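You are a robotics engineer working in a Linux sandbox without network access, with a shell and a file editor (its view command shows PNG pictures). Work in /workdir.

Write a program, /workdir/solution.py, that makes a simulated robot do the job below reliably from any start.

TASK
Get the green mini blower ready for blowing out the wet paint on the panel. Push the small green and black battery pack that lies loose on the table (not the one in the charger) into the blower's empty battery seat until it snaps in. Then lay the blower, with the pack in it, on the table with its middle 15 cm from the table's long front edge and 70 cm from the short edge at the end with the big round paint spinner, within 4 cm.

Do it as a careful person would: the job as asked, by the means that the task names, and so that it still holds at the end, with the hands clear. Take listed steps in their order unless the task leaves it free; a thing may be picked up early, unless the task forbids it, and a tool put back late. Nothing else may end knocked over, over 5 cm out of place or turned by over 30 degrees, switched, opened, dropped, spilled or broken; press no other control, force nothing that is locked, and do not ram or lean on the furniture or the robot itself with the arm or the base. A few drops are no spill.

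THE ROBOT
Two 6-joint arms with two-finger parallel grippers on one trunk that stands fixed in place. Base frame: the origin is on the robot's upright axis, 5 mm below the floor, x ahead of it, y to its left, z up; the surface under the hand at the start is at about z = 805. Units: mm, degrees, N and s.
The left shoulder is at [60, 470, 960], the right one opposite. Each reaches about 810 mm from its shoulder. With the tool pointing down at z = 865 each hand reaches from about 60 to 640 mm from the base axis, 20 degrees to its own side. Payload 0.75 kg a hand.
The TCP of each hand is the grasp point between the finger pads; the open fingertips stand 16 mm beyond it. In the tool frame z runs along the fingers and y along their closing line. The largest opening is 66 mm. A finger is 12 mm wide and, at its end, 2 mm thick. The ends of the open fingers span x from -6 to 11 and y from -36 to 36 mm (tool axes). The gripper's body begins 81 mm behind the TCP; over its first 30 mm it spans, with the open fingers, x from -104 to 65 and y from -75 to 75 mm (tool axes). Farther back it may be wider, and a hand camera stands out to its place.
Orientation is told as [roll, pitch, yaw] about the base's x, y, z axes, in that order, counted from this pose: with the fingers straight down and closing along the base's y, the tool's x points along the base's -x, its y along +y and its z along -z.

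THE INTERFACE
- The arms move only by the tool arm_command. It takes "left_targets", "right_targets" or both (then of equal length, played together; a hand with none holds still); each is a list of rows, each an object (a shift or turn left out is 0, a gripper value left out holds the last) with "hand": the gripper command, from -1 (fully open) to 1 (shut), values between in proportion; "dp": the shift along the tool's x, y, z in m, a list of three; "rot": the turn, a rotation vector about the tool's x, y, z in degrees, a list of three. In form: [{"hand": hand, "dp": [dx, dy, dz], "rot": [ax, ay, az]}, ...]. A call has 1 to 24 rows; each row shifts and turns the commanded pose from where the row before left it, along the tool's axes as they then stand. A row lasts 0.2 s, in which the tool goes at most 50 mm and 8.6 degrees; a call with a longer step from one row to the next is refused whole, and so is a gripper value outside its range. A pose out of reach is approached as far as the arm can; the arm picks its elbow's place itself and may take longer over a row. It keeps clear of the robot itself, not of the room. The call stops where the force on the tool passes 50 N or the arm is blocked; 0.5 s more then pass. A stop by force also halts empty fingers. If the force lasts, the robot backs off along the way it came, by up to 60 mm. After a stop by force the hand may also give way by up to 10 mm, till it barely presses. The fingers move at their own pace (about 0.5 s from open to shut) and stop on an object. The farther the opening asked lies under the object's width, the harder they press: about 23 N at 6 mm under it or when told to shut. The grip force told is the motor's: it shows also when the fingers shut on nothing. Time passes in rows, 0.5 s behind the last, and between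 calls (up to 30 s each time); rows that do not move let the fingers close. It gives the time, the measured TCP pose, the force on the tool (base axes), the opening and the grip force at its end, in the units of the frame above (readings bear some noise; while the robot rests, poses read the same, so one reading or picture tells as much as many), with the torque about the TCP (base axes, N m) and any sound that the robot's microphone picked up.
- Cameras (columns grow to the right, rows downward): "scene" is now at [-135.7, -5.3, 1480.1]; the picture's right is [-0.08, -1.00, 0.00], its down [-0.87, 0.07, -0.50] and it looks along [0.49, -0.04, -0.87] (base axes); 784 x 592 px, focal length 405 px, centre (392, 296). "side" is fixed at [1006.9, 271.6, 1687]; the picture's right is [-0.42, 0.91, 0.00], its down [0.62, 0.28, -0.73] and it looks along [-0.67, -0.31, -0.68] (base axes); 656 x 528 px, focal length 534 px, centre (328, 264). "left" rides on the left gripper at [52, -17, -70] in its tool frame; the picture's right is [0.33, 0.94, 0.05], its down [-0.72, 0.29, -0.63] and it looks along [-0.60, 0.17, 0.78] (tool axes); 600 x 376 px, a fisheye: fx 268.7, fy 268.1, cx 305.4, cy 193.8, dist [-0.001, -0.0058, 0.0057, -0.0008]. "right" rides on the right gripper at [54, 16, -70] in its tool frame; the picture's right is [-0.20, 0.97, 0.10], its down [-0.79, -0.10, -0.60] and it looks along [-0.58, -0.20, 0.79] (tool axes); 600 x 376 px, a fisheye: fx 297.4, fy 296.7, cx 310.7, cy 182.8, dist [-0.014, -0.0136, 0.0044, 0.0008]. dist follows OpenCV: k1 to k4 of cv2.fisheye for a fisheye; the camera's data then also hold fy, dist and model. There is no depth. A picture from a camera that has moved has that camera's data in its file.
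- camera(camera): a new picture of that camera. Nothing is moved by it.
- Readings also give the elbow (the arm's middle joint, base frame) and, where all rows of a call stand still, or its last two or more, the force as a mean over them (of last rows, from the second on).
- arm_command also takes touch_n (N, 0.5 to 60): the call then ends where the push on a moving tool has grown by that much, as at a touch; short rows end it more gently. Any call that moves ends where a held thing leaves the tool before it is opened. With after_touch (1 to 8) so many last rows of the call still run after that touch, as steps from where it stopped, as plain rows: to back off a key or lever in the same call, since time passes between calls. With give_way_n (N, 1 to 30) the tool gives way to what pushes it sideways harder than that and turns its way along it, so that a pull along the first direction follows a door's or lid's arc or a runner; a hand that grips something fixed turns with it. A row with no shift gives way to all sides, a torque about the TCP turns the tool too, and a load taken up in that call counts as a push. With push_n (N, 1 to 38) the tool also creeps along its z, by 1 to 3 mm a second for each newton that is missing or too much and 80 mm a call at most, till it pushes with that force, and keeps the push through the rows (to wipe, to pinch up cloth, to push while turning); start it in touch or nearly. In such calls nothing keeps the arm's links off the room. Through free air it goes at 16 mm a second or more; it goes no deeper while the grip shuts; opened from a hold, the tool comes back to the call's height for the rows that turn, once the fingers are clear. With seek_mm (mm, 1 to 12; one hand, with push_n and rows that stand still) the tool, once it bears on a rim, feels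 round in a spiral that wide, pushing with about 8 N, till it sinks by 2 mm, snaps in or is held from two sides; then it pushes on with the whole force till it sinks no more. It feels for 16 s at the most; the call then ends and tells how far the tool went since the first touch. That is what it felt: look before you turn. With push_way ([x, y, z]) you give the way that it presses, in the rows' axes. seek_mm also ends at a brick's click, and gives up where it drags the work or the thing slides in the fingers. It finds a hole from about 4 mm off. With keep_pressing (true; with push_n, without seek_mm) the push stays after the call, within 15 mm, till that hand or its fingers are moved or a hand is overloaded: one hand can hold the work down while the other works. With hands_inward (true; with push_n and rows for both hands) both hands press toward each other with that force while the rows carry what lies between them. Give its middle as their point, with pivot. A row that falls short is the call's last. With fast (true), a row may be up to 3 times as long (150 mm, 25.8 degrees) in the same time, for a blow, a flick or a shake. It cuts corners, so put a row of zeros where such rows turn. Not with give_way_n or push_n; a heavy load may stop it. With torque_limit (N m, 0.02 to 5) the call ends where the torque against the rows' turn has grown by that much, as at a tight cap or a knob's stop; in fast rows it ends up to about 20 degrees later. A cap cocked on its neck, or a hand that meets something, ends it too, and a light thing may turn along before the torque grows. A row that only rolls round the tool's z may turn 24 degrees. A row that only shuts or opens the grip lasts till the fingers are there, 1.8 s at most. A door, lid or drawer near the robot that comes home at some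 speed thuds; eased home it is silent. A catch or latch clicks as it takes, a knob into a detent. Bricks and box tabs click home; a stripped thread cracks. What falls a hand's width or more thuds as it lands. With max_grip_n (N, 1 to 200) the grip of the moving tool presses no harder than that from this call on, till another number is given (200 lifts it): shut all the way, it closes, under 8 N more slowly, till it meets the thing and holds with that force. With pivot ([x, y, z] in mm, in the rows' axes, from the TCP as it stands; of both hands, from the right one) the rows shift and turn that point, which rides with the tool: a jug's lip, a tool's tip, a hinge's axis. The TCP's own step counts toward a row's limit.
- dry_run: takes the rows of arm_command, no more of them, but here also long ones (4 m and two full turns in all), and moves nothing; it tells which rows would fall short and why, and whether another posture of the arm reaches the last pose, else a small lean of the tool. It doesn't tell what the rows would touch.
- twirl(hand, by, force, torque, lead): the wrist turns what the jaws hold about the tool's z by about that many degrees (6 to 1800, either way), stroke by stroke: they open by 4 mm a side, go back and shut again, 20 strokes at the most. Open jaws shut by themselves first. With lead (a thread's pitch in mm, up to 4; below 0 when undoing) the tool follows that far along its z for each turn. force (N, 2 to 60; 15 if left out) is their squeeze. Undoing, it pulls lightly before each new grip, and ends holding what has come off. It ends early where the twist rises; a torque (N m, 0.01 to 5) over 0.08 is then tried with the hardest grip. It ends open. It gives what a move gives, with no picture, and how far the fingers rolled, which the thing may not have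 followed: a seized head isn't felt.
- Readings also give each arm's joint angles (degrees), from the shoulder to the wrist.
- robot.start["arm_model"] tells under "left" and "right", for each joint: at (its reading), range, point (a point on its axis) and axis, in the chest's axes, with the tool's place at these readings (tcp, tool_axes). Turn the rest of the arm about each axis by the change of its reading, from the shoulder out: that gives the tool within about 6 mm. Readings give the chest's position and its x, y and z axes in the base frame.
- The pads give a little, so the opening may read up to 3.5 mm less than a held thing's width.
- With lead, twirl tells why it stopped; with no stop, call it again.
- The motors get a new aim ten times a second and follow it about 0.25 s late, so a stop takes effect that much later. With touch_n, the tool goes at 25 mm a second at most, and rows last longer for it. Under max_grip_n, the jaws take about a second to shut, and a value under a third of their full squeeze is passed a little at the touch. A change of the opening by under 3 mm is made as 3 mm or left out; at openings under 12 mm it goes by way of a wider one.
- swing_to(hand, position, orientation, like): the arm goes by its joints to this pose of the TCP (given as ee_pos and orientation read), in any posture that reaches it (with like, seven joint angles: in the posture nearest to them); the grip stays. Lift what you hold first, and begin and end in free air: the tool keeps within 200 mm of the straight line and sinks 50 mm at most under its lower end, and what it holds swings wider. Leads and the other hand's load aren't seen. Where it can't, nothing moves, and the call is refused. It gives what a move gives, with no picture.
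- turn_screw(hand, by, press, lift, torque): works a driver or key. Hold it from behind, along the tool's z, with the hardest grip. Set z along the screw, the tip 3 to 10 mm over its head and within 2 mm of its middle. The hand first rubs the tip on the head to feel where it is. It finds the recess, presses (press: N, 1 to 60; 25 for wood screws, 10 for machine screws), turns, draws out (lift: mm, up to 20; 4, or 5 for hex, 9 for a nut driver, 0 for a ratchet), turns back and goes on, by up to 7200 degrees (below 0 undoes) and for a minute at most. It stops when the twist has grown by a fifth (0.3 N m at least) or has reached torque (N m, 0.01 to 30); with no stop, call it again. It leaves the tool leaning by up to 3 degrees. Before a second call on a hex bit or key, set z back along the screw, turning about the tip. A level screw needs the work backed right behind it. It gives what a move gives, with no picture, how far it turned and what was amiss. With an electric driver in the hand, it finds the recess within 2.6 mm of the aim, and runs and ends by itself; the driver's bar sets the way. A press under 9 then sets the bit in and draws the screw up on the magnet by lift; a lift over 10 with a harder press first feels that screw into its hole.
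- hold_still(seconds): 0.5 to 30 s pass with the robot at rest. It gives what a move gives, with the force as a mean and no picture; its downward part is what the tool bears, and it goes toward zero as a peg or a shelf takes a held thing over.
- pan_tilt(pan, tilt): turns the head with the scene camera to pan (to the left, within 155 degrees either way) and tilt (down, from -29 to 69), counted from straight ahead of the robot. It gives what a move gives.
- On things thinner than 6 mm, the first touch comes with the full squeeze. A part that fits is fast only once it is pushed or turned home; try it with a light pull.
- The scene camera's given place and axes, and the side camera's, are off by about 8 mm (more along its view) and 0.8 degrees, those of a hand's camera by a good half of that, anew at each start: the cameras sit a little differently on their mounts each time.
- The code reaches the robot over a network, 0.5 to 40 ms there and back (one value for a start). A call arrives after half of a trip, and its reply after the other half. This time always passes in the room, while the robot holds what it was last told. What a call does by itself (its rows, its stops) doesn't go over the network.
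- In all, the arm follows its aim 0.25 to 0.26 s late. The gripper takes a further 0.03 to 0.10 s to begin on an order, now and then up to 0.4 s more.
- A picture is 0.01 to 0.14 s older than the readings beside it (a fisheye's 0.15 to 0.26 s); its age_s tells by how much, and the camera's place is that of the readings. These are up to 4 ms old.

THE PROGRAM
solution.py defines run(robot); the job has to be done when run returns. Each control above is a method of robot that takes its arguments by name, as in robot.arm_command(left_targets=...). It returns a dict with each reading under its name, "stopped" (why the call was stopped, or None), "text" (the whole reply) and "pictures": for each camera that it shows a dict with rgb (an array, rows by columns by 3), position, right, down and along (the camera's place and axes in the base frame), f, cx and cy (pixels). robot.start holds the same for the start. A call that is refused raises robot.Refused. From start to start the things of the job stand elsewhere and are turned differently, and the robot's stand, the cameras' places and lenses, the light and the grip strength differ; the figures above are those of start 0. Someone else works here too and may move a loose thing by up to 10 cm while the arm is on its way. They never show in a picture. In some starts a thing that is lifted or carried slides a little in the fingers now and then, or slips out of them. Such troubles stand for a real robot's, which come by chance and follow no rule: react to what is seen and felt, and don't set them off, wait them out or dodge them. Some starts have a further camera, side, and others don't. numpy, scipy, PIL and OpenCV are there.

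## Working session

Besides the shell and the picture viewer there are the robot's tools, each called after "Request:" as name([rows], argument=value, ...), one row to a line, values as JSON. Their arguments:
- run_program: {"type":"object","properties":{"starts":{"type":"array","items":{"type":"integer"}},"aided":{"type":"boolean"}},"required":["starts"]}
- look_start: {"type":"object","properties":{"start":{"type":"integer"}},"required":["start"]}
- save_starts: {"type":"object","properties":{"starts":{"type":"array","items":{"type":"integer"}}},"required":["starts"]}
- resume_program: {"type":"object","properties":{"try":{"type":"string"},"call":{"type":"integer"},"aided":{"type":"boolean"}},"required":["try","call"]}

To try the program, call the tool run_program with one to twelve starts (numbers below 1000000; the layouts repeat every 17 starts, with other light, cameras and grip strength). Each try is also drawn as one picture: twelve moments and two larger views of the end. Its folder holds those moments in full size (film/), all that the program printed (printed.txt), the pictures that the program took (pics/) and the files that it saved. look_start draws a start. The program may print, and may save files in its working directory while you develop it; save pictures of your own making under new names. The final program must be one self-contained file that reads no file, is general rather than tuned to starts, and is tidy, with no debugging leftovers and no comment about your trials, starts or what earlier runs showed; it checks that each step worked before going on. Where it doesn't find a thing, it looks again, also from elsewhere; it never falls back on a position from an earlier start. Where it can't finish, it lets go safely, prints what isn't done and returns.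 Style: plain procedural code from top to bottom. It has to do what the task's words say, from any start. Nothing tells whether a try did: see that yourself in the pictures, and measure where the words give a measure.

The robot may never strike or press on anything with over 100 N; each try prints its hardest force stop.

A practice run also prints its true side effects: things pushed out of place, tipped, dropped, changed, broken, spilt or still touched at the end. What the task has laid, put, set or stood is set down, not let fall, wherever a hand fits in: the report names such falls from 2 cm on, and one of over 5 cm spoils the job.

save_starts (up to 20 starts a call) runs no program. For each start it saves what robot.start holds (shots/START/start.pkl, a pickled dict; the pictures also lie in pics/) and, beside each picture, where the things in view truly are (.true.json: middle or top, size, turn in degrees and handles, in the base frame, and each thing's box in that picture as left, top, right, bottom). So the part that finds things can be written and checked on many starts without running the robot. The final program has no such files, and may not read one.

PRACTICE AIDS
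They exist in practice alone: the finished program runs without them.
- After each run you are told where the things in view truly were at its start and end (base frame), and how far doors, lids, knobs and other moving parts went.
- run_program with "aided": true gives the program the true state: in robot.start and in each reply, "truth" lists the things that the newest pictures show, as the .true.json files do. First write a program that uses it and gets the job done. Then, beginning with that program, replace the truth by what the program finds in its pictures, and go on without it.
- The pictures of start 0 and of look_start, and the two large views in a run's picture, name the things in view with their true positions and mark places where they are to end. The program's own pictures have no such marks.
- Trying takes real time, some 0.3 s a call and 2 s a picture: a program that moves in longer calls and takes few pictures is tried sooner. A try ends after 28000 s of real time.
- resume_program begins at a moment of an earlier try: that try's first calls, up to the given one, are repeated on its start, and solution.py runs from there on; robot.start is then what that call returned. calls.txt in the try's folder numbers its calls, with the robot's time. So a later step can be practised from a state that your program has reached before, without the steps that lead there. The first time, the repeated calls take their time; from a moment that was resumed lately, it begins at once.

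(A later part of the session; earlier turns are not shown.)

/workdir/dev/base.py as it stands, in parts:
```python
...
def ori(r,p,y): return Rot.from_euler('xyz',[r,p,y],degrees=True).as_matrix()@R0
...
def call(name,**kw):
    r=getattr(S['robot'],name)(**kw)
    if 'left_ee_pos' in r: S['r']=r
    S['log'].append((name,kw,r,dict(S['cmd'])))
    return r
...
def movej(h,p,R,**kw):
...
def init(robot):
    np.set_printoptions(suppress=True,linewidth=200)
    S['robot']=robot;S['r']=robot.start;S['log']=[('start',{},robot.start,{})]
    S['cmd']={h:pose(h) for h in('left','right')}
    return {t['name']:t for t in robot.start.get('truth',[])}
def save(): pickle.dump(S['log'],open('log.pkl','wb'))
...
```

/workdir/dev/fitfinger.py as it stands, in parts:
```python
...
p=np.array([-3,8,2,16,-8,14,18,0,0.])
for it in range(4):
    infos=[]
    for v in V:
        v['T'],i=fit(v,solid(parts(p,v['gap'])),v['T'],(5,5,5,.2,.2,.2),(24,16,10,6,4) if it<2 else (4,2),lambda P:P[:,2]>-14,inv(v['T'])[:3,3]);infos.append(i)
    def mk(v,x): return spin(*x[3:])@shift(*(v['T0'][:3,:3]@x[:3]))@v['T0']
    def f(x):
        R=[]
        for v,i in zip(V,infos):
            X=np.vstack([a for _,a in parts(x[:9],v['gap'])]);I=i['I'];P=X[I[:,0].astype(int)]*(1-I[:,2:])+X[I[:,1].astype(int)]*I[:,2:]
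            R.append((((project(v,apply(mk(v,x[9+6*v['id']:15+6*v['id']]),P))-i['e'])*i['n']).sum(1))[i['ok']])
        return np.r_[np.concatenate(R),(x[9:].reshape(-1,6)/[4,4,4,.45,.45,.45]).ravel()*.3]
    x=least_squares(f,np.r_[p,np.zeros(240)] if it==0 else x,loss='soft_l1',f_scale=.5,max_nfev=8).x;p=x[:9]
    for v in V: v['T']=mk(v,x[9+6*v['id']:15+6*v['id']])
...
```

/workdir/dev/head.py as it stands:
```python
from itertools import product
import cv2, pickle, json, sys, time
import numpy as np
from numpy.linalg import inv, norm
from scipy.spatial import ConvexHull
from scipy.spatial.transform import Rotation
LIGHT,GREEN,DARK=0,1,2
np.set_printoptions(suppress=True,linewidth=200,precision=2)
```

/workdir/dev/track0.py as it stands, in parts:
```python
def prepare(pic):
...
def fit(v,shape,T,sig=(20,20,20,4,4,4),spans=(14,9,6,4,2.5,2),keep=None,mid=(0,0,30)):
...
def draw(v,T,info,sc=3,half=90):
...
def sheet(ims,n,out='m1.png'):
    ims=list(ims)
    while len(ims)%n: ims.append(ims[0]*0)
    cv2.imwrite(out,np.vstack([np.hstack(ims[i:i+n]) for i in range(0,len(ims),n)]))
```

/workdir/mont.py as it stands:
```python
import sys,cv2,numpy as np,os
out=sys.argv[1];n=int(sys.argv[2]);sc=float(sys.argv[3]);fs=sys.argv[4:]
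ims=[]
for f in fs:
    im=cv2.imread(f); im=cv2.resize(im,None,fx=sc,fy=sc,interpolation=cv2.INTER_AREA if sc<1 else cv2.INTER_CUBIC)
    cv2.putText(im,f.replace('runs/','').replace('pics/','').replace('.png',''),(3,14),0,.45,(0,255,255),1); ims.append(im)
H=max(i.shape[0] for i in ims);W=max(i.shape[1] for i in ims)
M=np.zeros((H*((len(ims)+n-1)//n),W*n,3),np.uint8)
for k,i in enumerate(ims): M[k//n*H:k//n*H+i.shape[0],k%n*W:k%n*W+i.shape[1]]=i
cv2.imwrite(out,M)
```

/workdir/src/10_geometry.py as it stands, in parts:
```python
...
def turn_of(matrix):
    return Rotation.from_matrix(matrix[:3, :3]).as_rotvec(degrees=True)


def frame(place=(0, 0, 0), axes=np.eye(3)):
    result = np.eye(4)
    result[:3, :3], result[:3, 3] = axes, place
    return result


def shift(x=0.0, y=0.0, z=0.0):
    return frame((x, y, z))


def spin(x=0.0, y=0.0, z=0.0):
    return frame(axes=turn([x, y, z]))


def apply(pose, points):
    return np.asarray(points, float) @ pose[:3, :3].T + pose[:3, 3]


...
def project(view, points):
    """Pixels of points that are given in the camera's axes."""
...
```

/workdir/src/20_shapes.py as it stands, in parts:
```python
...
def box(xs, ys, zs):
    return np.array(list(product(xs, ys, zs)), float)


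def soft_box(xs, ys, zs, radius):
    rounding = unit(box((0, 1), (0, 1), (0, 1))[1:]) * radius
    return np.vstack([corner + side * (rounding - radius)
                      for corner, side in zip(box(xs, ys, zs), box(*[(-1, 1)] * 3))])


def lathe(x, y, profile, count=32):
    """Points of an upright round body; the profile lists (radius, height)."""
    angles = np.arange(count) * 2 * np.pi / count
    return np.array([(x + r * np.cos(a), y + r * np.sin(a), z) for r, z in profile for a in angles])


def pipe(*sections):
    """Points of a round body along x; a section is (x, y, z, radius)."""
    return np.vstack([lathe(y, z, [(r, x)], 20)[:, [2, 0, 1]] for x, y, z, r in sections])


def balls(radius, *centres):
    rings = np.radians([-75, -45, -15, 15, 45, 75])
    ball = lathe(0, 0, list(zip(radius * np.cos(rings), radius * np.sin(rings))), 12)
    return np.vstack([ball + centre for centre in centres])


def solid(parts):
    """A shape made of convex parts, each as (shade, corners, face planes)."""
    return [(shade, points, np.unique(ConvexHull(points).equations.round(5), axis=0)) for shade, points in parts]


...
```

View /workdir/m1.png

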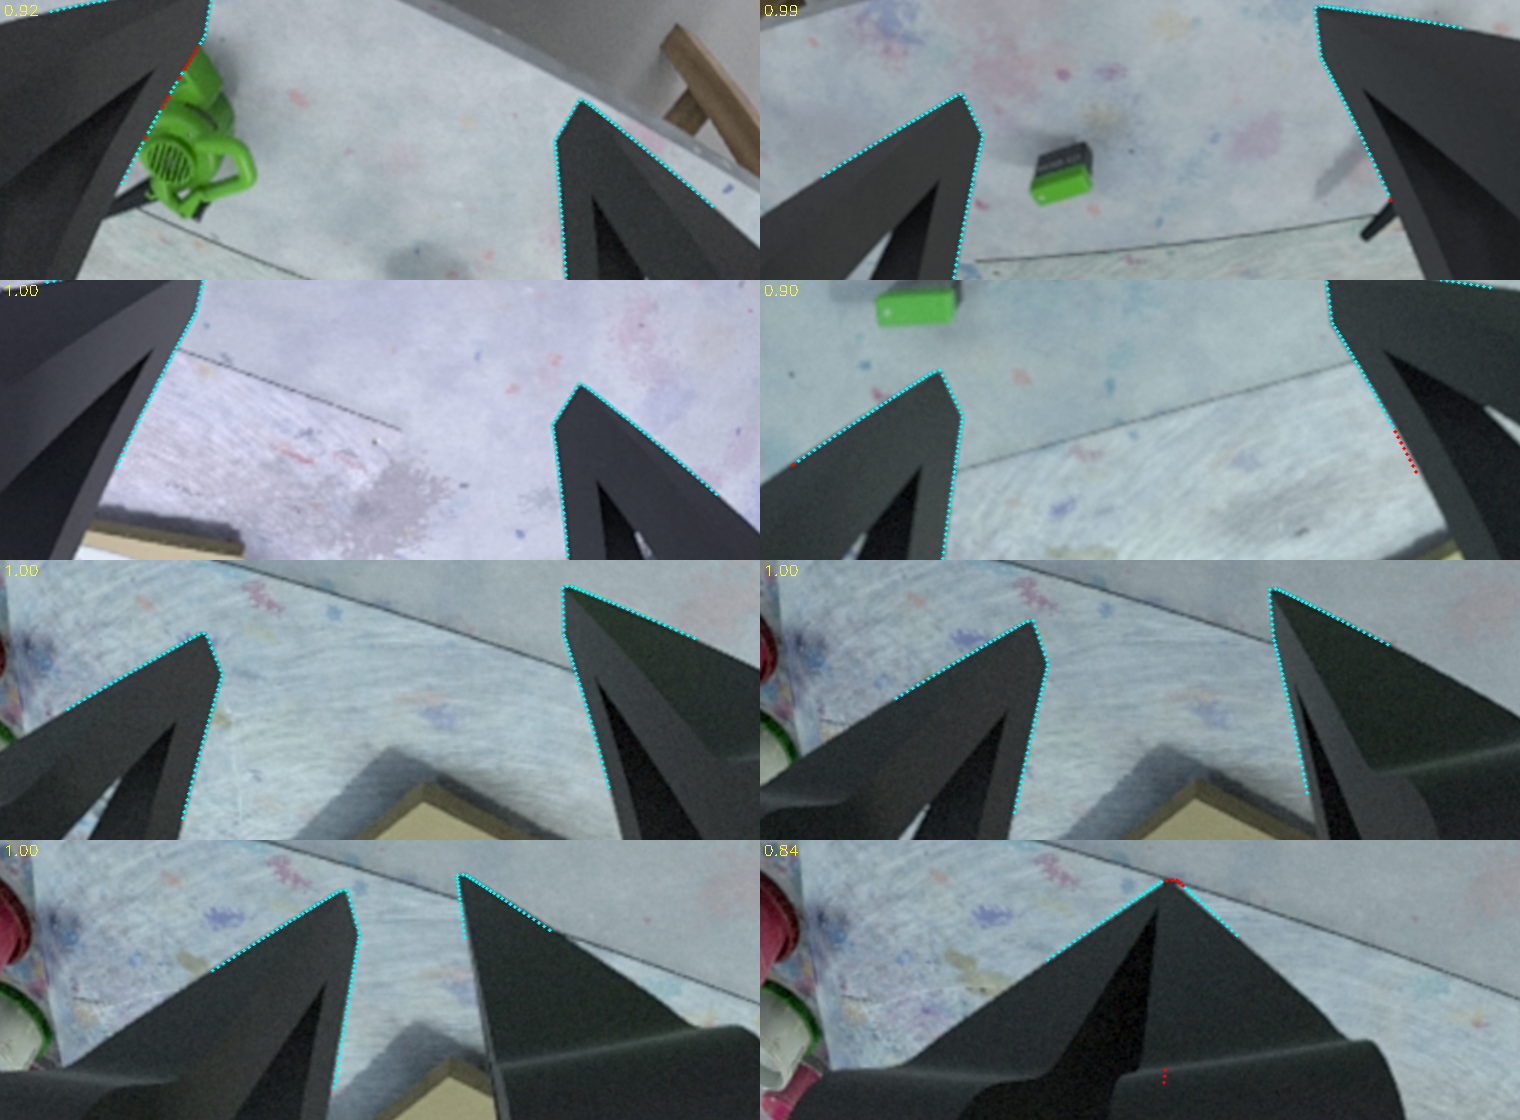

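```bash
cd /workdir; sed -i 's/^p=np.array.*/p=np.array([-1.1,8.74,1.36,15.75,-13.67,17.69,16.67,-0.17,2.99])/; s/for it in range(4)/for it in range(8)/; s/if it<2 else/if it<5 else/; s/ravel()\*.3\]/ravel()*1.]/; s/max_nfev=8/max_nfev=12,x_scale="jac"/; s/\[round(i\[.score.\],2) for i in infos\]/np.array([i["score"] for i in infos])/' dev/fitfinger.py; sed -i "s/loss='soft_l1',f_scale=.5,//; s/return np.r_\[np.concatenate(R),/r=np.concatenate(R);return np.r_[r\/(1+(r\/.7)**2)**.3,/" dev/fitfinger.py; time python3 dev/fitfinger.py
cat > dev/models.py <<'E'
BP=dict(br=26.5,br2=27.5,bx=0,by=0, vx=1,vy=-1,vr=30,vz0=33,vz1=45,vz2=51,vr2=25, rr=17,rz=60,
 sx0=-32.5,sx1=16.5,sw=3,sy0=-52,sy1=-32,sy2=-13,sz=29,fz=3,fy=-52,
 hr=5.3,hz=52,h0x=-20,h0y=-1,h1x=-43,h1y=9,h2x=-45,h2y=14,h3x=-39,h3y=32,h4x=-34,h4y=34.5,h5x=-5,h5y=30.5,h6x=17,h6y=36,h7x=22,h7y=34,h8x=26,h8y=17,
 ny=16,nz=42,cr=11,cx=35,nr0=9.5,nr1=5,nx=117,ny1=16,nz1=42,
 c0=-16,c1=0,cy=-43,cw=2.2,ch=3.2,cz=3.2,
 s0x=-21,s0y=-9,s1x=-3,s1y=-24,s2x=18,s2y=-15.5,s_z=52,s_r=1.5,s3x=19.5,s3y=35.5,s3z=59,
 wx=4,wy=37,wa=27,wl=9,ww=3.2,wz0=46,wz1=60)
def blower_parts(p):
    globals().update({'_'+k:v for k,v in p.items()})
    H=[(p[f'h{i}x'],p[f'h{i}y'],_hz) for i in range(9)]+[(17,5,_hz)]
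    P=[(GREEN,lathe(_bx,_by,[(_br,0),(_br2,30)])),
       (GREEN,lathe(_vx,_vy,[(_vr-3,_vz0-4),(_vr,_vz0),(_vr,_vz1),(_vr*.7+_vr2*.3,_vz1*.3+_vz2*.7),(_vr2,_vz2)])),
       (GREEN,lathe(0,0,[(_rr,50),(_rr,_rz)])),
       (3,lathe(0,0,[(15,_rz),(15,_rz+.1)],16)),
       (GREEN,box((_sx0,_sx1),(_sy1,_sy2),(0,_sz))),
       (GREEN,box((_sx0,_sx0+_sw),(_sy0,_sy1),(0,_sz))),
       (GREEN,box((_sx1-_sw,_sx1),(_sy0,_sy1),(0,_sz))),
       (GREEN,box((_sx0,_sx1),(_fy,_sy1),(0,_fz))),
       (GREEN,pipe((0,_ny,_nz-1,_cr-1),(_cx,_ny,_nz,_cr))),
       (DARK,pipe((_cx,_ny,_nz,_nr0),(_nx,_ny1,_nz1,_nr1))),
       (DARK,apply(shift(_wx,_wy)@spin(z=_wa),box((-_wl,_wl),(-_ww,_ww),(_wz0,_wz1))))]
    P+=[(GREEN,balls(_hr,a,b)) for a,b in zip(H,H[1:])]
    P+=[(LIGHT,box((c-_cw,c+_cw),(_cy-_ch,_cy+_ch),(_fz,_fz+.1))) for c in(_c0,_c1)]
    P+=[(LIGHT,lathe(p[f's{i}x'],p[f's{i}y'],[(_s_r,_s_z-.1),(_s_r,_s_z)],10)) for i in range(3)]
    return P
PP=dict(bl=20,bw=8,cl=21,cw=9,cz=28,top=42,r=2.5,br=1,px=14.5)
def pack_parts(p):
    return [(DARK,soft_box((-p['bl'],p['bl']),(-p['bw'],p['bw']),(0,34),p['br'])),(GREEN,soft_box((-p['cl'],p['cl']),(-p['cw'],p['cw']),(p['cz'],p['top']),p['r']))]
E
cat > dev/fitblower.py <<'E'
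for f in ('dev/head.py','src/10_geometry.py','src/20_shapes.py','dev/track0.py','dev/models.py'): exec(open(f).read())
from scipy.optimize import least_squares
V=[prepare(v) for v in pickle.load(open('dev/views0.pkl','rb'))]
free=cv2.erode((np.percentile([v['rgb'].mean(2) for v in V],75,axis=0)>60).astype(np.float32),np.ones((7,7)))
for v in V: v['free']=free;v['C']=inv(frame(*v['true']))
def run(PB,fn,W,out,half):
    K=list(PB);p0=np.array([PB[k] for k in K],float);p=p0.copy();n=len(K)
    Ts=[v['C']@W for v in V]
    for it in range(6):
        sh=solid(fn(dict(zip(K,p))));infos=[]
        for j,v in enumerate(V):
            Ts[j],i=fit(v,sh,v['C']@W,(5,5,2,.5,.5,1) if it<2 else (1,1,1,.3,.3,.3),(10,6,4,3) if it<3 else (4,2));infos.append(i)
        use=[j for j,i in enumerate(infos) if i['ok'].sum()>30 and i['score']>.35]
        if it==0: W[:3,3]=np.median([(inv(V[j]['C'])@Ts[j])[:3,3] for j in use],0)
        X0=np.vstack([a for _,a in fn(dict(zip(K,p)))])
        dX=np.array([(np.vstack([a for _,a in fn(dict(zip(K,p+d)))])-X0)/.01 for d in np.eye(n)*.01])
        def f(x):
            X=X0+np.tensordot(x[:n],dX,1);Wn=W@shift(*x[n:n+3])@spin(*x[n+3:n+6]);R=[]
            for k,j in enumerate(use):
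                v,i=V[j],infos[j];I=i['I'];P=X[I[:,0].astype(int)]*(1-I[:,2:])+X[I[:,1].astype(int)]*I[:,2:];y=x[n+6+6*k:n+12+6*k]
                R.append((((project(v,apply(v['C']@Wn@shift(*y[:3])@spin(*y[3:]),P))-i['e'])*i['n']).sum(1))[i['ok']])
            r=np.concatenate(R)
            return np.r_[r/(1+(r/.6)**2)**.35,(x[n+6:].reshape(-1,6)/[.3,.3,.3,.15,.15,.15]).ravel(),(p+x[:n]-p0)*.4,x[n+2:n+5]*20]
        x=least_squares(f,np.zeros(n+6+6*len(use)),max_nfev=10).x
        p+=x[:n];W=W@shift(*x[n:n+3])@spin(*x[n+3:n+6])
        print(len(use),np.median(abs(f(x))),W[:3,3],turn_of(W))
    print({k:round(float(a),2) for k,a in zip(K,p)});print(np.array([i['score'] for i in infos]))
    sheet([draw(V[j],Ts[j],infos[j],3,half) for j in out],3,'m1.png' if half>60 else 'm2.png')
    return W
a=run(BP,blower_parts,shift(375,-102,805)@spin(z=133)@shift(-9,-.5),(0,1,6,8,10,12,13,14,15),85)
b=run(PP,pack_parts,shift(412,-233,805)@spin(z=-60),(16,17,18,19,21,22),55)
print(norm((a-b)[:2,3]),np.hypot(28,128))
E
time python3 dev/fitblower.py
```

```text
[ -0.93   8.94   1.51  15.69 -13.85  17.73  16.75  -0.1    3.16] 0.11787343923632482 [3.24 2.68 4.37 0.43 0.26 0.3 ] [-0.24  0.38  0.61  0.07 -0.02 -0.01]
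[ -1.03   8.89   1.53  15.87 -14.58  17.26  18.26  -0.03   3.55] 0.07974222620428625 [3.68 3.17 4.7  0.24 0.19 0.24] [-0.    0.49  0.21 -0.01 -0.06 -0.03]
[ -1.09   8.85   1.56  16.13 -14.75  17.21  18.39   0.     3.61] 0.07985679022290607 [3.68 3.18 4.71 0.25 0.19 0.23] [-0.    0.49  0.04 -0.01 -0.07 -0.03]
[ -1.08   8.86   1.56  16.2  -14.76  17.22  18.38   0.01   3.6 ] 0.0783856465522692 [3.67 3.17 4.71 0.25 0.19 0.23] [-0.    0.49 -0.05 -0.01 -0.07 -0.03]
[ -1.08   8.85   1.57  16.2  -14.78  17.21  18.4    0.01   3.61] 0.07943518560097788 [3.67 3.18 4.71 0.25 0.19 0.23] [-0.    0.49 -0.05 -0.01 -0.07 -0.03]
[ -1.08   8.86   1.56  16.16 -14.76  17.2   18.43   0.01   3.61] 0.07906281204062669 [3.67 3.17 4.72 0.25 0.19 0.23] [-0.    0.5  -0.04 -0.01 -0.07 -0.03]
[ -1.08   8.86   1.57  16.15 -14.76  17.19  18.42   0.01   3.61] 0.07904980406137788 [3.67 3.17 4.72 0.25 0.19 0.23] [-0.    0.5  -0.03 -0.   -0.07 -0.03]
[ -1.08   8.86   1.57  16.16 -14.76  17.2   18.41   0.01   3.61] 0.0788560026492737 [3.67 3.17 4.72 0.25 0.19 0.23] [-0.    0.5  -0.03 -0.   -0.07 -0.03]
[-3.41 -1.61  4.49 -0.21 -0.25  0.02] [1.   1.   0.99 0.98 0.94 1.   0.96 1.   0.95 1.   1.   0.89 0.98 1.   1.   0.94 0.23 0.99 0.97 0.89 0.88 0.91 0.86 0.95 0.86 1.   1.   0.93 0.94 0.98 0.98 0.98 0.85 0.87 1.   0.94 0.92 0.99 1.
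 1.   1.   1.   0.95 0.84]
22 0.5275658389424869 [ 380.86 -108.44  804.37] [  0.05  -0.   132.15]
23 0.45723491623372625 [ 381.14 -108.16  804.45] [  0.1   -0.01 132.1 ]
22 0.30973605609574484 [ 381.28 -108.08  804.52] [  0.15  -0.01 132.11]
22 0.2496693840214036 [ 381.23 -108.03  804.59] [  0.19  -0.01 132.1 ]
22 0.24328545686437636 [ 381.23 -108.03  804.67] [  0.23  -0.01 132.11]
22 0.24245682247592737 [ 381.25 -108.04  804.74] [  0.26  -0.02 132.12]
{'br': 25.47, 'br2': 29.3, 'bx': 0.24, 'by': -0.79, 'vx': 0.19, 'vy': -0.53, 'vr': 29.33, 'vz0': 32.91, 'vz1': 46.3, 'vz2': 49.48, 'vr2': 26.01, 'rr': 17.55, 'rz': 57.5, 'sx0': -31.25, 'sx1': 16.26, 'sw': 2.04, 'sy0': -50.99, 'sy1': -32.11, 'sy2': -12.13, 'sz': 31.8, 'fz': 7.45, 'fy': -51.1, 'hr': 5.44, 'hz': 51.67, 'h0x': -21.39, 'h0y': -1.66, 'h1x': -42.46, 'h1y': 9.11, 'h2x': -44.96, 'h2y': 15.11, 'h3x': -39.72, 'h3y': 30.59, 'h4x': -34.74, 'h4y': 33.82, 'h5x': -1.53, 'h5y': 31.48, 'h6x': 17.06, 'h6y': 37.5, 'h7x': 21.97, 'h7y': 35.75, 'h8x': 27.69, 'h8y': 18.84, 'ny': 18.97, 'nz': 39.63, 'cr': 10.59, 'cx': 35.65, 'nr0': 9.6, 'nr1': 5.21, 'nx': 113.47, 'ny1': 19.14, 'nz1': 39.58, 'c0': -15.18, 'c1': 0.44, 'cy': -42.08, 'cw': 2.0, 'ch': 3.04, 'cz': 3.2, 's0x': -21.45, 's0y': -8.5, 's1x': -3.03, 's1y': -23.38, 's2x': 18.24, 's2y': -14.74, 's_z': 50.82, 's_r': 1.53, 's3x': 19.5, 's3y': 35.5, 's3z': 59.0, 'wx': 4.23, 'wy': 37.45, 'wa': 28.15, 'wl': 9.96, 'ww': 3.23, 'wz0': 46.15, 'wz1': 59.61}
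[0.9  0.8  0.75 0.83 0.91 0.85 0.83 0.82 0.77 0.83 0.83 0.77 0.81 0.72 0.68 0.88 0.77 0.66 0.24 0.7  0.78 0.67 0.6 ]
13 0.6475624624698177 [ 406.38 -232.04  801.56] [ -0.     0.01 -61.1 ]
14 0.22467921061557466 [ 406.32 -231.84  801.6 ] [  0.     0.02 -61.11]
13 0.2041135345123696 [ 406.29 -231.92  801.65] [  0.01   0.04 -61.09]
13 0.19033958541822868 [ 406.29 -231.91  801.7 ] [  0.01   0.05 -61.08]
13 0.1829700889862275 [ 406.28 -231.91  801.74] [  0.01   0.07 -61.08]
13 0.18515500419295317 [ 406.27 -231.9   801.79] [  0.01   0.08 -61.09]
{'bl': 21.56, 'bw': 8.34, 'cl': 20.18, 'cw': 8.52, 'cz': 29.88, 'top': 43.47, 'r': 2.85, 'br': 7.43, 'px': 14.5}
[0.96 0.   0.   0.86 0.   0.   0.   0.   0.94 0.91 0.   0.   0.96 0.98 0.51 0.9  0.82 0.93 0.24 0.82 0.71 0.92 0.84]
126.36494289328976 131.0267148332736
real	1m4.495s
user	1m21.117s
sys	0m0.452s

real	0m45.972s
user	1m10.088s
sys	0m0.420s
```

View /workdir/m1.png

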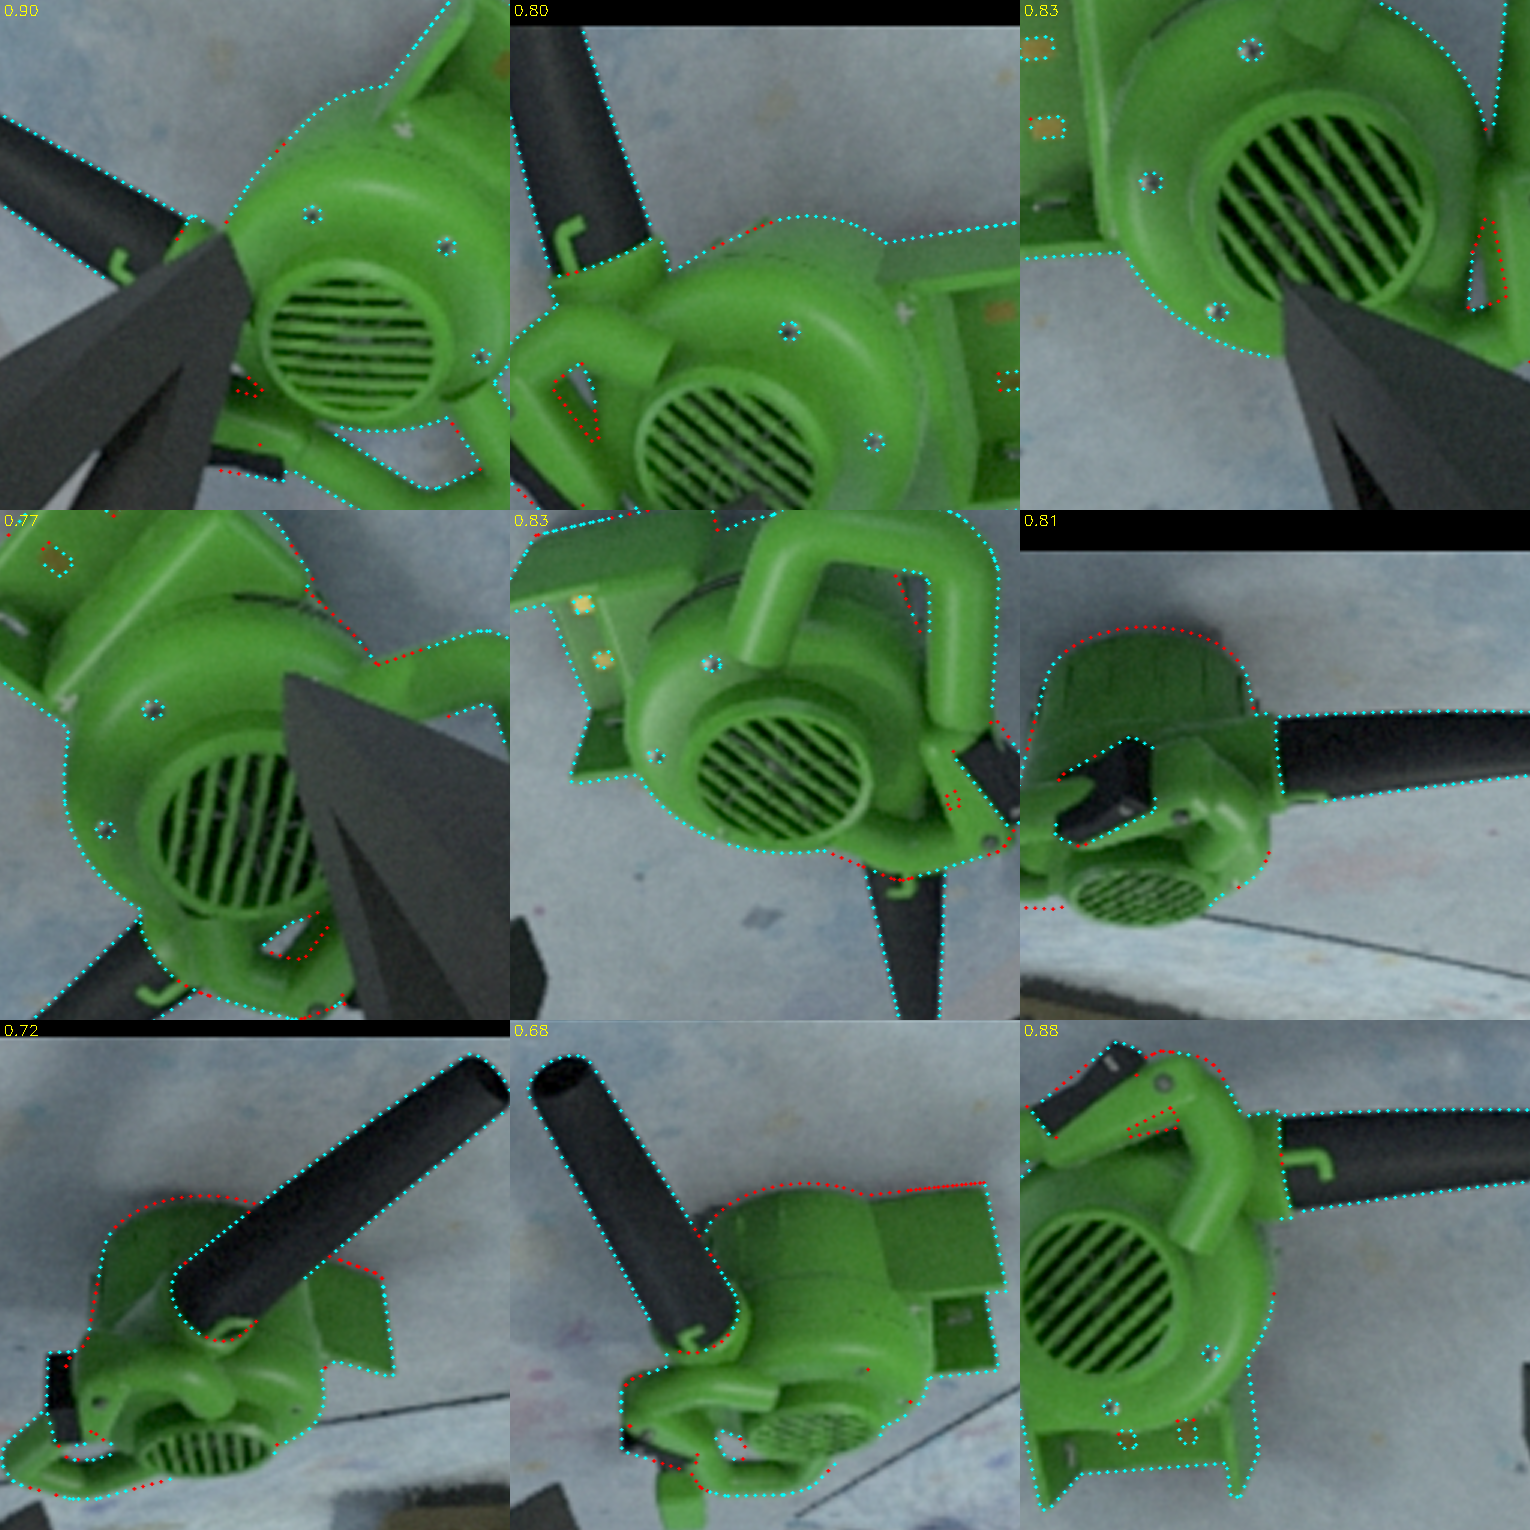

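View /workdir/m2.png

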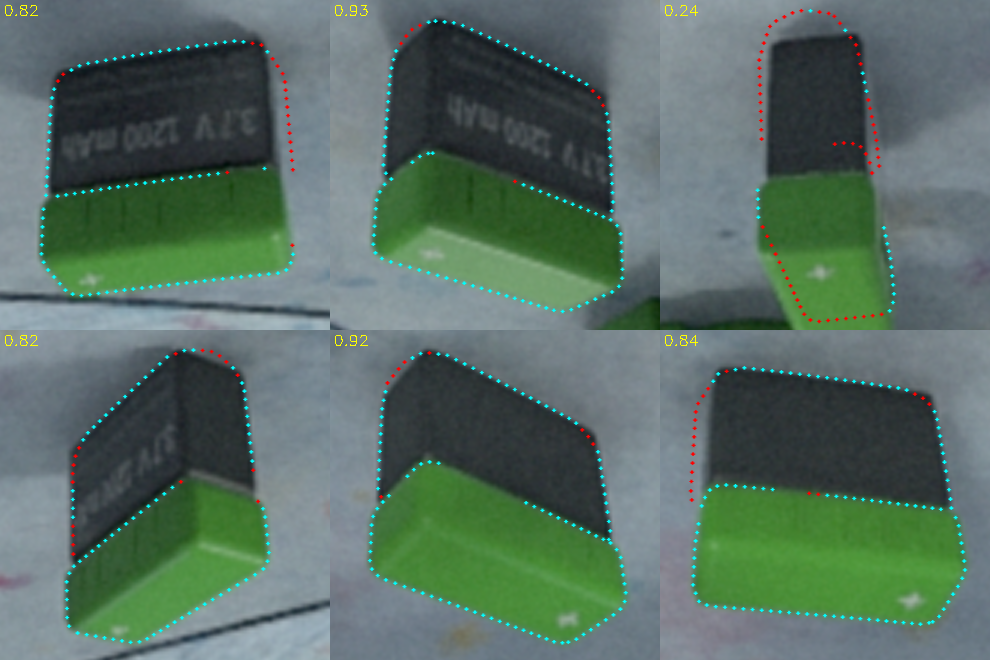

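```bash
cd /workdir; cat > dev/e4.py <<'E'
def run(robot):
    T=init(robot)
    for h,s in(('left',1),('right',-1)):
        movej(h,[200,440*s,1190],ori(0,0,0))
    for pan,tilt in ((-20,58),(5,38),(30,60),(58,36)):
        call('pan_tilt',pan=pan,tilt=tilt);call('hold_still',seconds=.5);call('camera',camera='scene')
    save()
E
cat dev/base.py dev/e4.py > solution.py
```

```text
(no output)
```

Request:
run_program(starts=[1,2,4,8,9,10,11,13], aided=true)

```text
start 1: the program ran to its end; ended at 16 s after 14 calls; force stops 0; side effects: none; picture: runs/005_start1/film.png
truly, at the start (base frame, mm): mini blower middle [534.0, 27.0, 837.0], turned -43.0 degrees; pouring table front top [497.0, -52.0, 806.0], turned -95.0 degrees; battery pack middle [506.0, -223.0, 827.0], turned -82.0 degrees; blower impeller middle [514.0, 51.0, 862.0], turned to -0.0 degrees (shut 0.0, open 360.0); blower switch middle [544.0, 77.0, 861.0], turned to 8.0 degrees (shut 8.0, open -8.0); bottle cap middle [633.0, 294.0, 989.0], turned 59.0 degrees; washing-up liquid bottle middle [633.0, 294.0, 900.0], turned 59.0 degrees
truly, at the end (base frame, mm): mini blower middle [534.0, 27.0, 837.0], turned -43.0 degrees; pouring table front top [497.0, -52.0, 806.0], turned -95.0 degrees
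truly, parts that move: blower impeller turns from 0 (shut) to 360 (open) degrees: -0 at the start, -0 to -0 on the way, -0 at the end; blower switch turns from 8 (shut) to -8 (open) degrees: 8 at the start, 8 to 8 on the way, 8 at the end

start 2: the program ran to its end; ended at 16 s after 14 calls; force stops 0; side effects: none; picture: runs/005_start2/film.png
truly, at the start (base frame, mm): mini blower middle [282.0, 44.0, 837.0], turned -134.0 degrees; pouring table front top [325.0, -62.0, 807.0], turned -89.0 degrees; battery pack middle [338.0, -256.0, 828.0], turned -107.0 degrees; blower switch middle [332.0, 32.0, 861.0], turned to 8.0 degrees (shut 8.0, open -8.0); blower impeller middle [306.0, 63.0, 862.0], turned to -0.0 degrees (shut 0.0, open 360.0); crimson paint pot middle [563.0, -389.0, 831.0], turned -29.0 degrees; bottle cap middle [687.0, 270.0, 989.0], turned -89.0 degrees; crimson paint lid middle [563.0, -389.0, 812.0], turned -29.0 degrees
truly, at the end (base frame, mm): mini blower middle [282.0, 44.0, 837.0], turned -134.0 degrees; pouring table front top [325.0, -62.0, 807.0], turned -89.0 degrees; battery pack middle [338.0, -256.0, 828.0], turned -107.0 degrees
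truly, parts that move: blower switch turns from 8 (shut) to -8 (open) degrees: 8 at the start, 8 to 8 on the way, 8 at the end; blower impeller turns from 0 (shut) to 360 (open) degrees: -0 at the start, -0 to -0 on the way, -0 at the end

start 4: the program ran to its end; ended at 16 s after 14 calls; force stops 0; side effects: none; picture: runs/005_start4/film.png
truly, at the start (base frame, mm): mini blower middle [347.0, -42.0, 837.0], turned 99.0 degrees; pouring table front top [346.0, -101.0, 807.0], turned -90.0 degrees; blower switch middle [308.0, -74.0, 861.0], turned to 8.0 degrees (shut 8.0, open -8.0); blower impeller middle [348.0, -72.0, 862.0], turned to -0.0 degrees (shut 0.0, open 360.0); battery pack middle [364.0, -295.0, 828.0], turned -128.0 degrees; crimson paint pot middle [577.0, -433.0, 831.0], turned -30.0 degrees; crimson paint lid middle [577.0, -433.0, 812.0], turned -30.0 degrees
truly, at the end (base frame, mm): mini blower middle [347.0, -42.0, 837.0], turned 99.0 degrees; pouring table front top [346.0, -101.0, 807.0], turned -90.0 degrees; battery pack middle [364.0, -295.0, 828.0], turned -128.0 degrees
truly, parts that move: blower switch turns from 8 (shut) to -8 (open) degrees: 8 at the start, 8 to 8 on the way, 8 at the end; blower impeller turns from 0 (shut) to 360 (open) degrees: -0 at the start, -0 to -0 on the way, -0 at the end

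start 8: the program ran to its end; ended at 16 s after 14 calls; force stops 0; side effects: none; picture: runs/005_start8/film.png
truly, at the start (base frame, mm): mini blower middle [438.0, 31.0, 825.0], turned 22.0 degrees; pouring table front top [372.0, -68.0, 794.0], turned -92.0 degrees; blower impeller middle [408.0, 23.0, 849.0], turned to -0.0 degrees (shut 0.0, open 360.0); battery pack middle [369.0, -253.0, 815.0], turned -99.0 degrees; blower switch middle [397.0, 62.0, 848.0], turned to 8.0 degrees (shut 8.0, open -8.0); crimson paint pot middle [593.0, -407.0, 818.0], turned -32.0 degrees; crimson paint lid middle [593.0, -407.0, 799.0], turned -32.0 degrees
truly, at the end (base frame, mm): mini blower middle [438.0, 31.0, 825.0], turned 22.0 degrees; pouring table front top [372.0, -68.0, 794.0], turned -92.0 degrees
truly, parts that move: blower impeller turns from 0 (shut) to 360 (open) degrees: -0 at the start, -0 to -0 on the way, -0 at the end; blower switch turns from 8 (shut) to -8 (open) degrees: 8 at the start, 8 to 8 on the way, 8 at the end

start 9: the program ran to its end; ended at 16 s after 14 calls; force stops 0; side effects: none; picture: runs/005_start9/film.png
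truly, at the start (base frame, mm): mini blower middle [418.0, -25.0, 835.0], turned 96.0 degrees; pouring table front top [383.0, -53.0, 804.0], turned -89.0 degrees; blower switch middle [377.0, -55.0, 858.0], turned to 8.0 degrees (shut 8.0, open -8.0); battery pack middle [411.0, -224.0, 825.0], turned -113.0 degrees; bottle cap middle [594.0, 303.0, 987.0], turned -50.0 degrees; washing-up liquid bottle middle [594.0, 303.0, 898.0], turned -50.0 degrees; crimson paint pot middle [621.0, -379.0, 828.0], turned -29.0 degrees; crimson paint lid middle [621.0, -379.0, 810.0], turned -29.0 degrees
truly, at the end (base frame, mm): mini blower middle [418.0, -25.0, 835.0], turned 96.0 degrees; pouring table front top [383.0, -53.0, 804.0], turned -89.0 degrees
truly, parts that move: blower switch turns from 8 (shut) to -8 (open) degrees: 8 at the start, 8 to 8 on the way, 8 at the end

start 10: the program ran to its end; ended at 16 s after 14 calls; force stops 0; side effects: none; picture: runs/005_start10/film.png
truly, at the start (base frame, mm): mini blower middle [583.0, -15.0, 830.0], turned 27.0 degrees; pouring table front top [535.0, -12.0, 799.0], turned -97.0 degrees; battery pack middle [533.0, -180.0, 820.0], turned -40.0 degrees; blower switch middle [540.0, 12.0, 854.0], turned to 8.0 degrees (shut 8.0, open -8.0)
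truly, at the end (base frame, mm): mini blower middle [583.0, -15.0, 830.0], turned 27.0 degrees; pouring table front top [535.0, -12.0, 799.0], turned -97.0 degrees
truly, parts that move: blower switch turns from 8 (shut) to -8 (open) degrees: 8 at the start, 8 to 8 on the way, 8 at the end

start 11: the program ran to its end; ended at 16 s after 14 calls; force stops 0; side effects: none; picture: runs/005_start11/film.png
truly, at the start (base frame, mm): mini blower middle [447.0, 43.0, 834.0], turned 96.0 degrees; pouring table front top [400.0, 44.0, 804.0], turned -96.0 degrees; blower switch middle [406.0, 13.0, 858.0], turned to 8.0 degrees (shut 8.0, open -8.0); blower impeller middle [446.0, 12.0, 859.0], turned to -0.0 degrees (shut 0.0, open 360.0); battery pack middle [397.0, -125.0, 825.0], turned -84.0 degrees; bottle cap middle [497.0, 477.0, 986.0], turned -44.0 degrees; washing-up liquid bottle middle [497.0, 477.0, 898.0], turned -44.0 degrees
truly, at the end (base frame, mm): mini blower middle [447.0, 43.0, 834.0], turned 96.0 degrees; pouring table front top [400.0, 44.0, 804.0], turned -96.0 degrees; bottle cap middle [497.0, 477.0, 986.0], turned -44.0 degrees; washing-up liquid bottle middle [497.0, 477.0, 898.0], turned -44.0 degrees
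truly, parts that move: blower switch turns from 8 (shut) to -8 (open) degrees: 8 at the start, 8 to 8 on the way, 8 at the end; blower impeller turns from 0 (shut) to 360 (open) degrees: -0 at the start, -0 to -0 on the way, -0 at the end

start 13: the program ran to its end; ended at 16 s after 14 calls; force stops 0; side effects: none; picture: runs/005_start13/film.png
truly, at the start (base frame, mm): mini blower middle [371.0, -60.0, 840.0], turned 108.0 degrees; pouring table front top [362.0, -37.0, 809.0], turned -91.0 degrees; blower switch middle [338.0, -98.0, 863.0], turned to 8.0 degrees (shut 8.0, open -8.0); blower impeller middle [377.0, -90.0, 865.0], turned to -0.0 degrees (shut 0.0, open 360.0); battery pack middle [370.0, -213.0, 830.0], turned -42.0 degrees; crimson paint pot middle [590.0, -371.0, 833.0], turned -31.0 degrees; crimson paint lid middle [590.0, -371.0, 815.0], turned -31.0 degrees
truly, at the end (base frame, mm): mini blower middle [371.0, -60.0, 840.0], turned 108.0 degrees; pouring table front top [362.0, -37.0, 809.0], turned -91.0 degrees; bottle cap middle [406.0, 553.0, 987.0], turned 60.0 degrees; pouring medium bottle middle [406.0, 553.0, 901.0], turned 60.0 degrees
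truly, parts that move: blower switch turns from 8 (shut) to -8 (open) degrees: 8 at the start, 8 to 8 on the way, 8 at the end; blower impeller turns from 0 (shut) to 360 (open) degrees: -0 at the start, -0 to -0 on the way, -0 at the end
```

```bash
cd /workdir; ls runs; python3 mont.py m1.png 3 0.75 $(for d in runs/00[5-9]* runs/01*; do ls $d/pics/*_scene.png | tail -1; done) $(ls runs/012*/pics/*_scene.png | sed -n 3p)
```

```text
002_start0
003_start0
004_start0
005_start1
005_start10
005_start11
005_start13
005_start2
005_start4
005_start8
005_start9ls: cannot access 'runs/01*/pics/*_scene.png': No such file or directory
ls: cannot access 'runs/012*/pics/*_scene.png': No such file or directory
```

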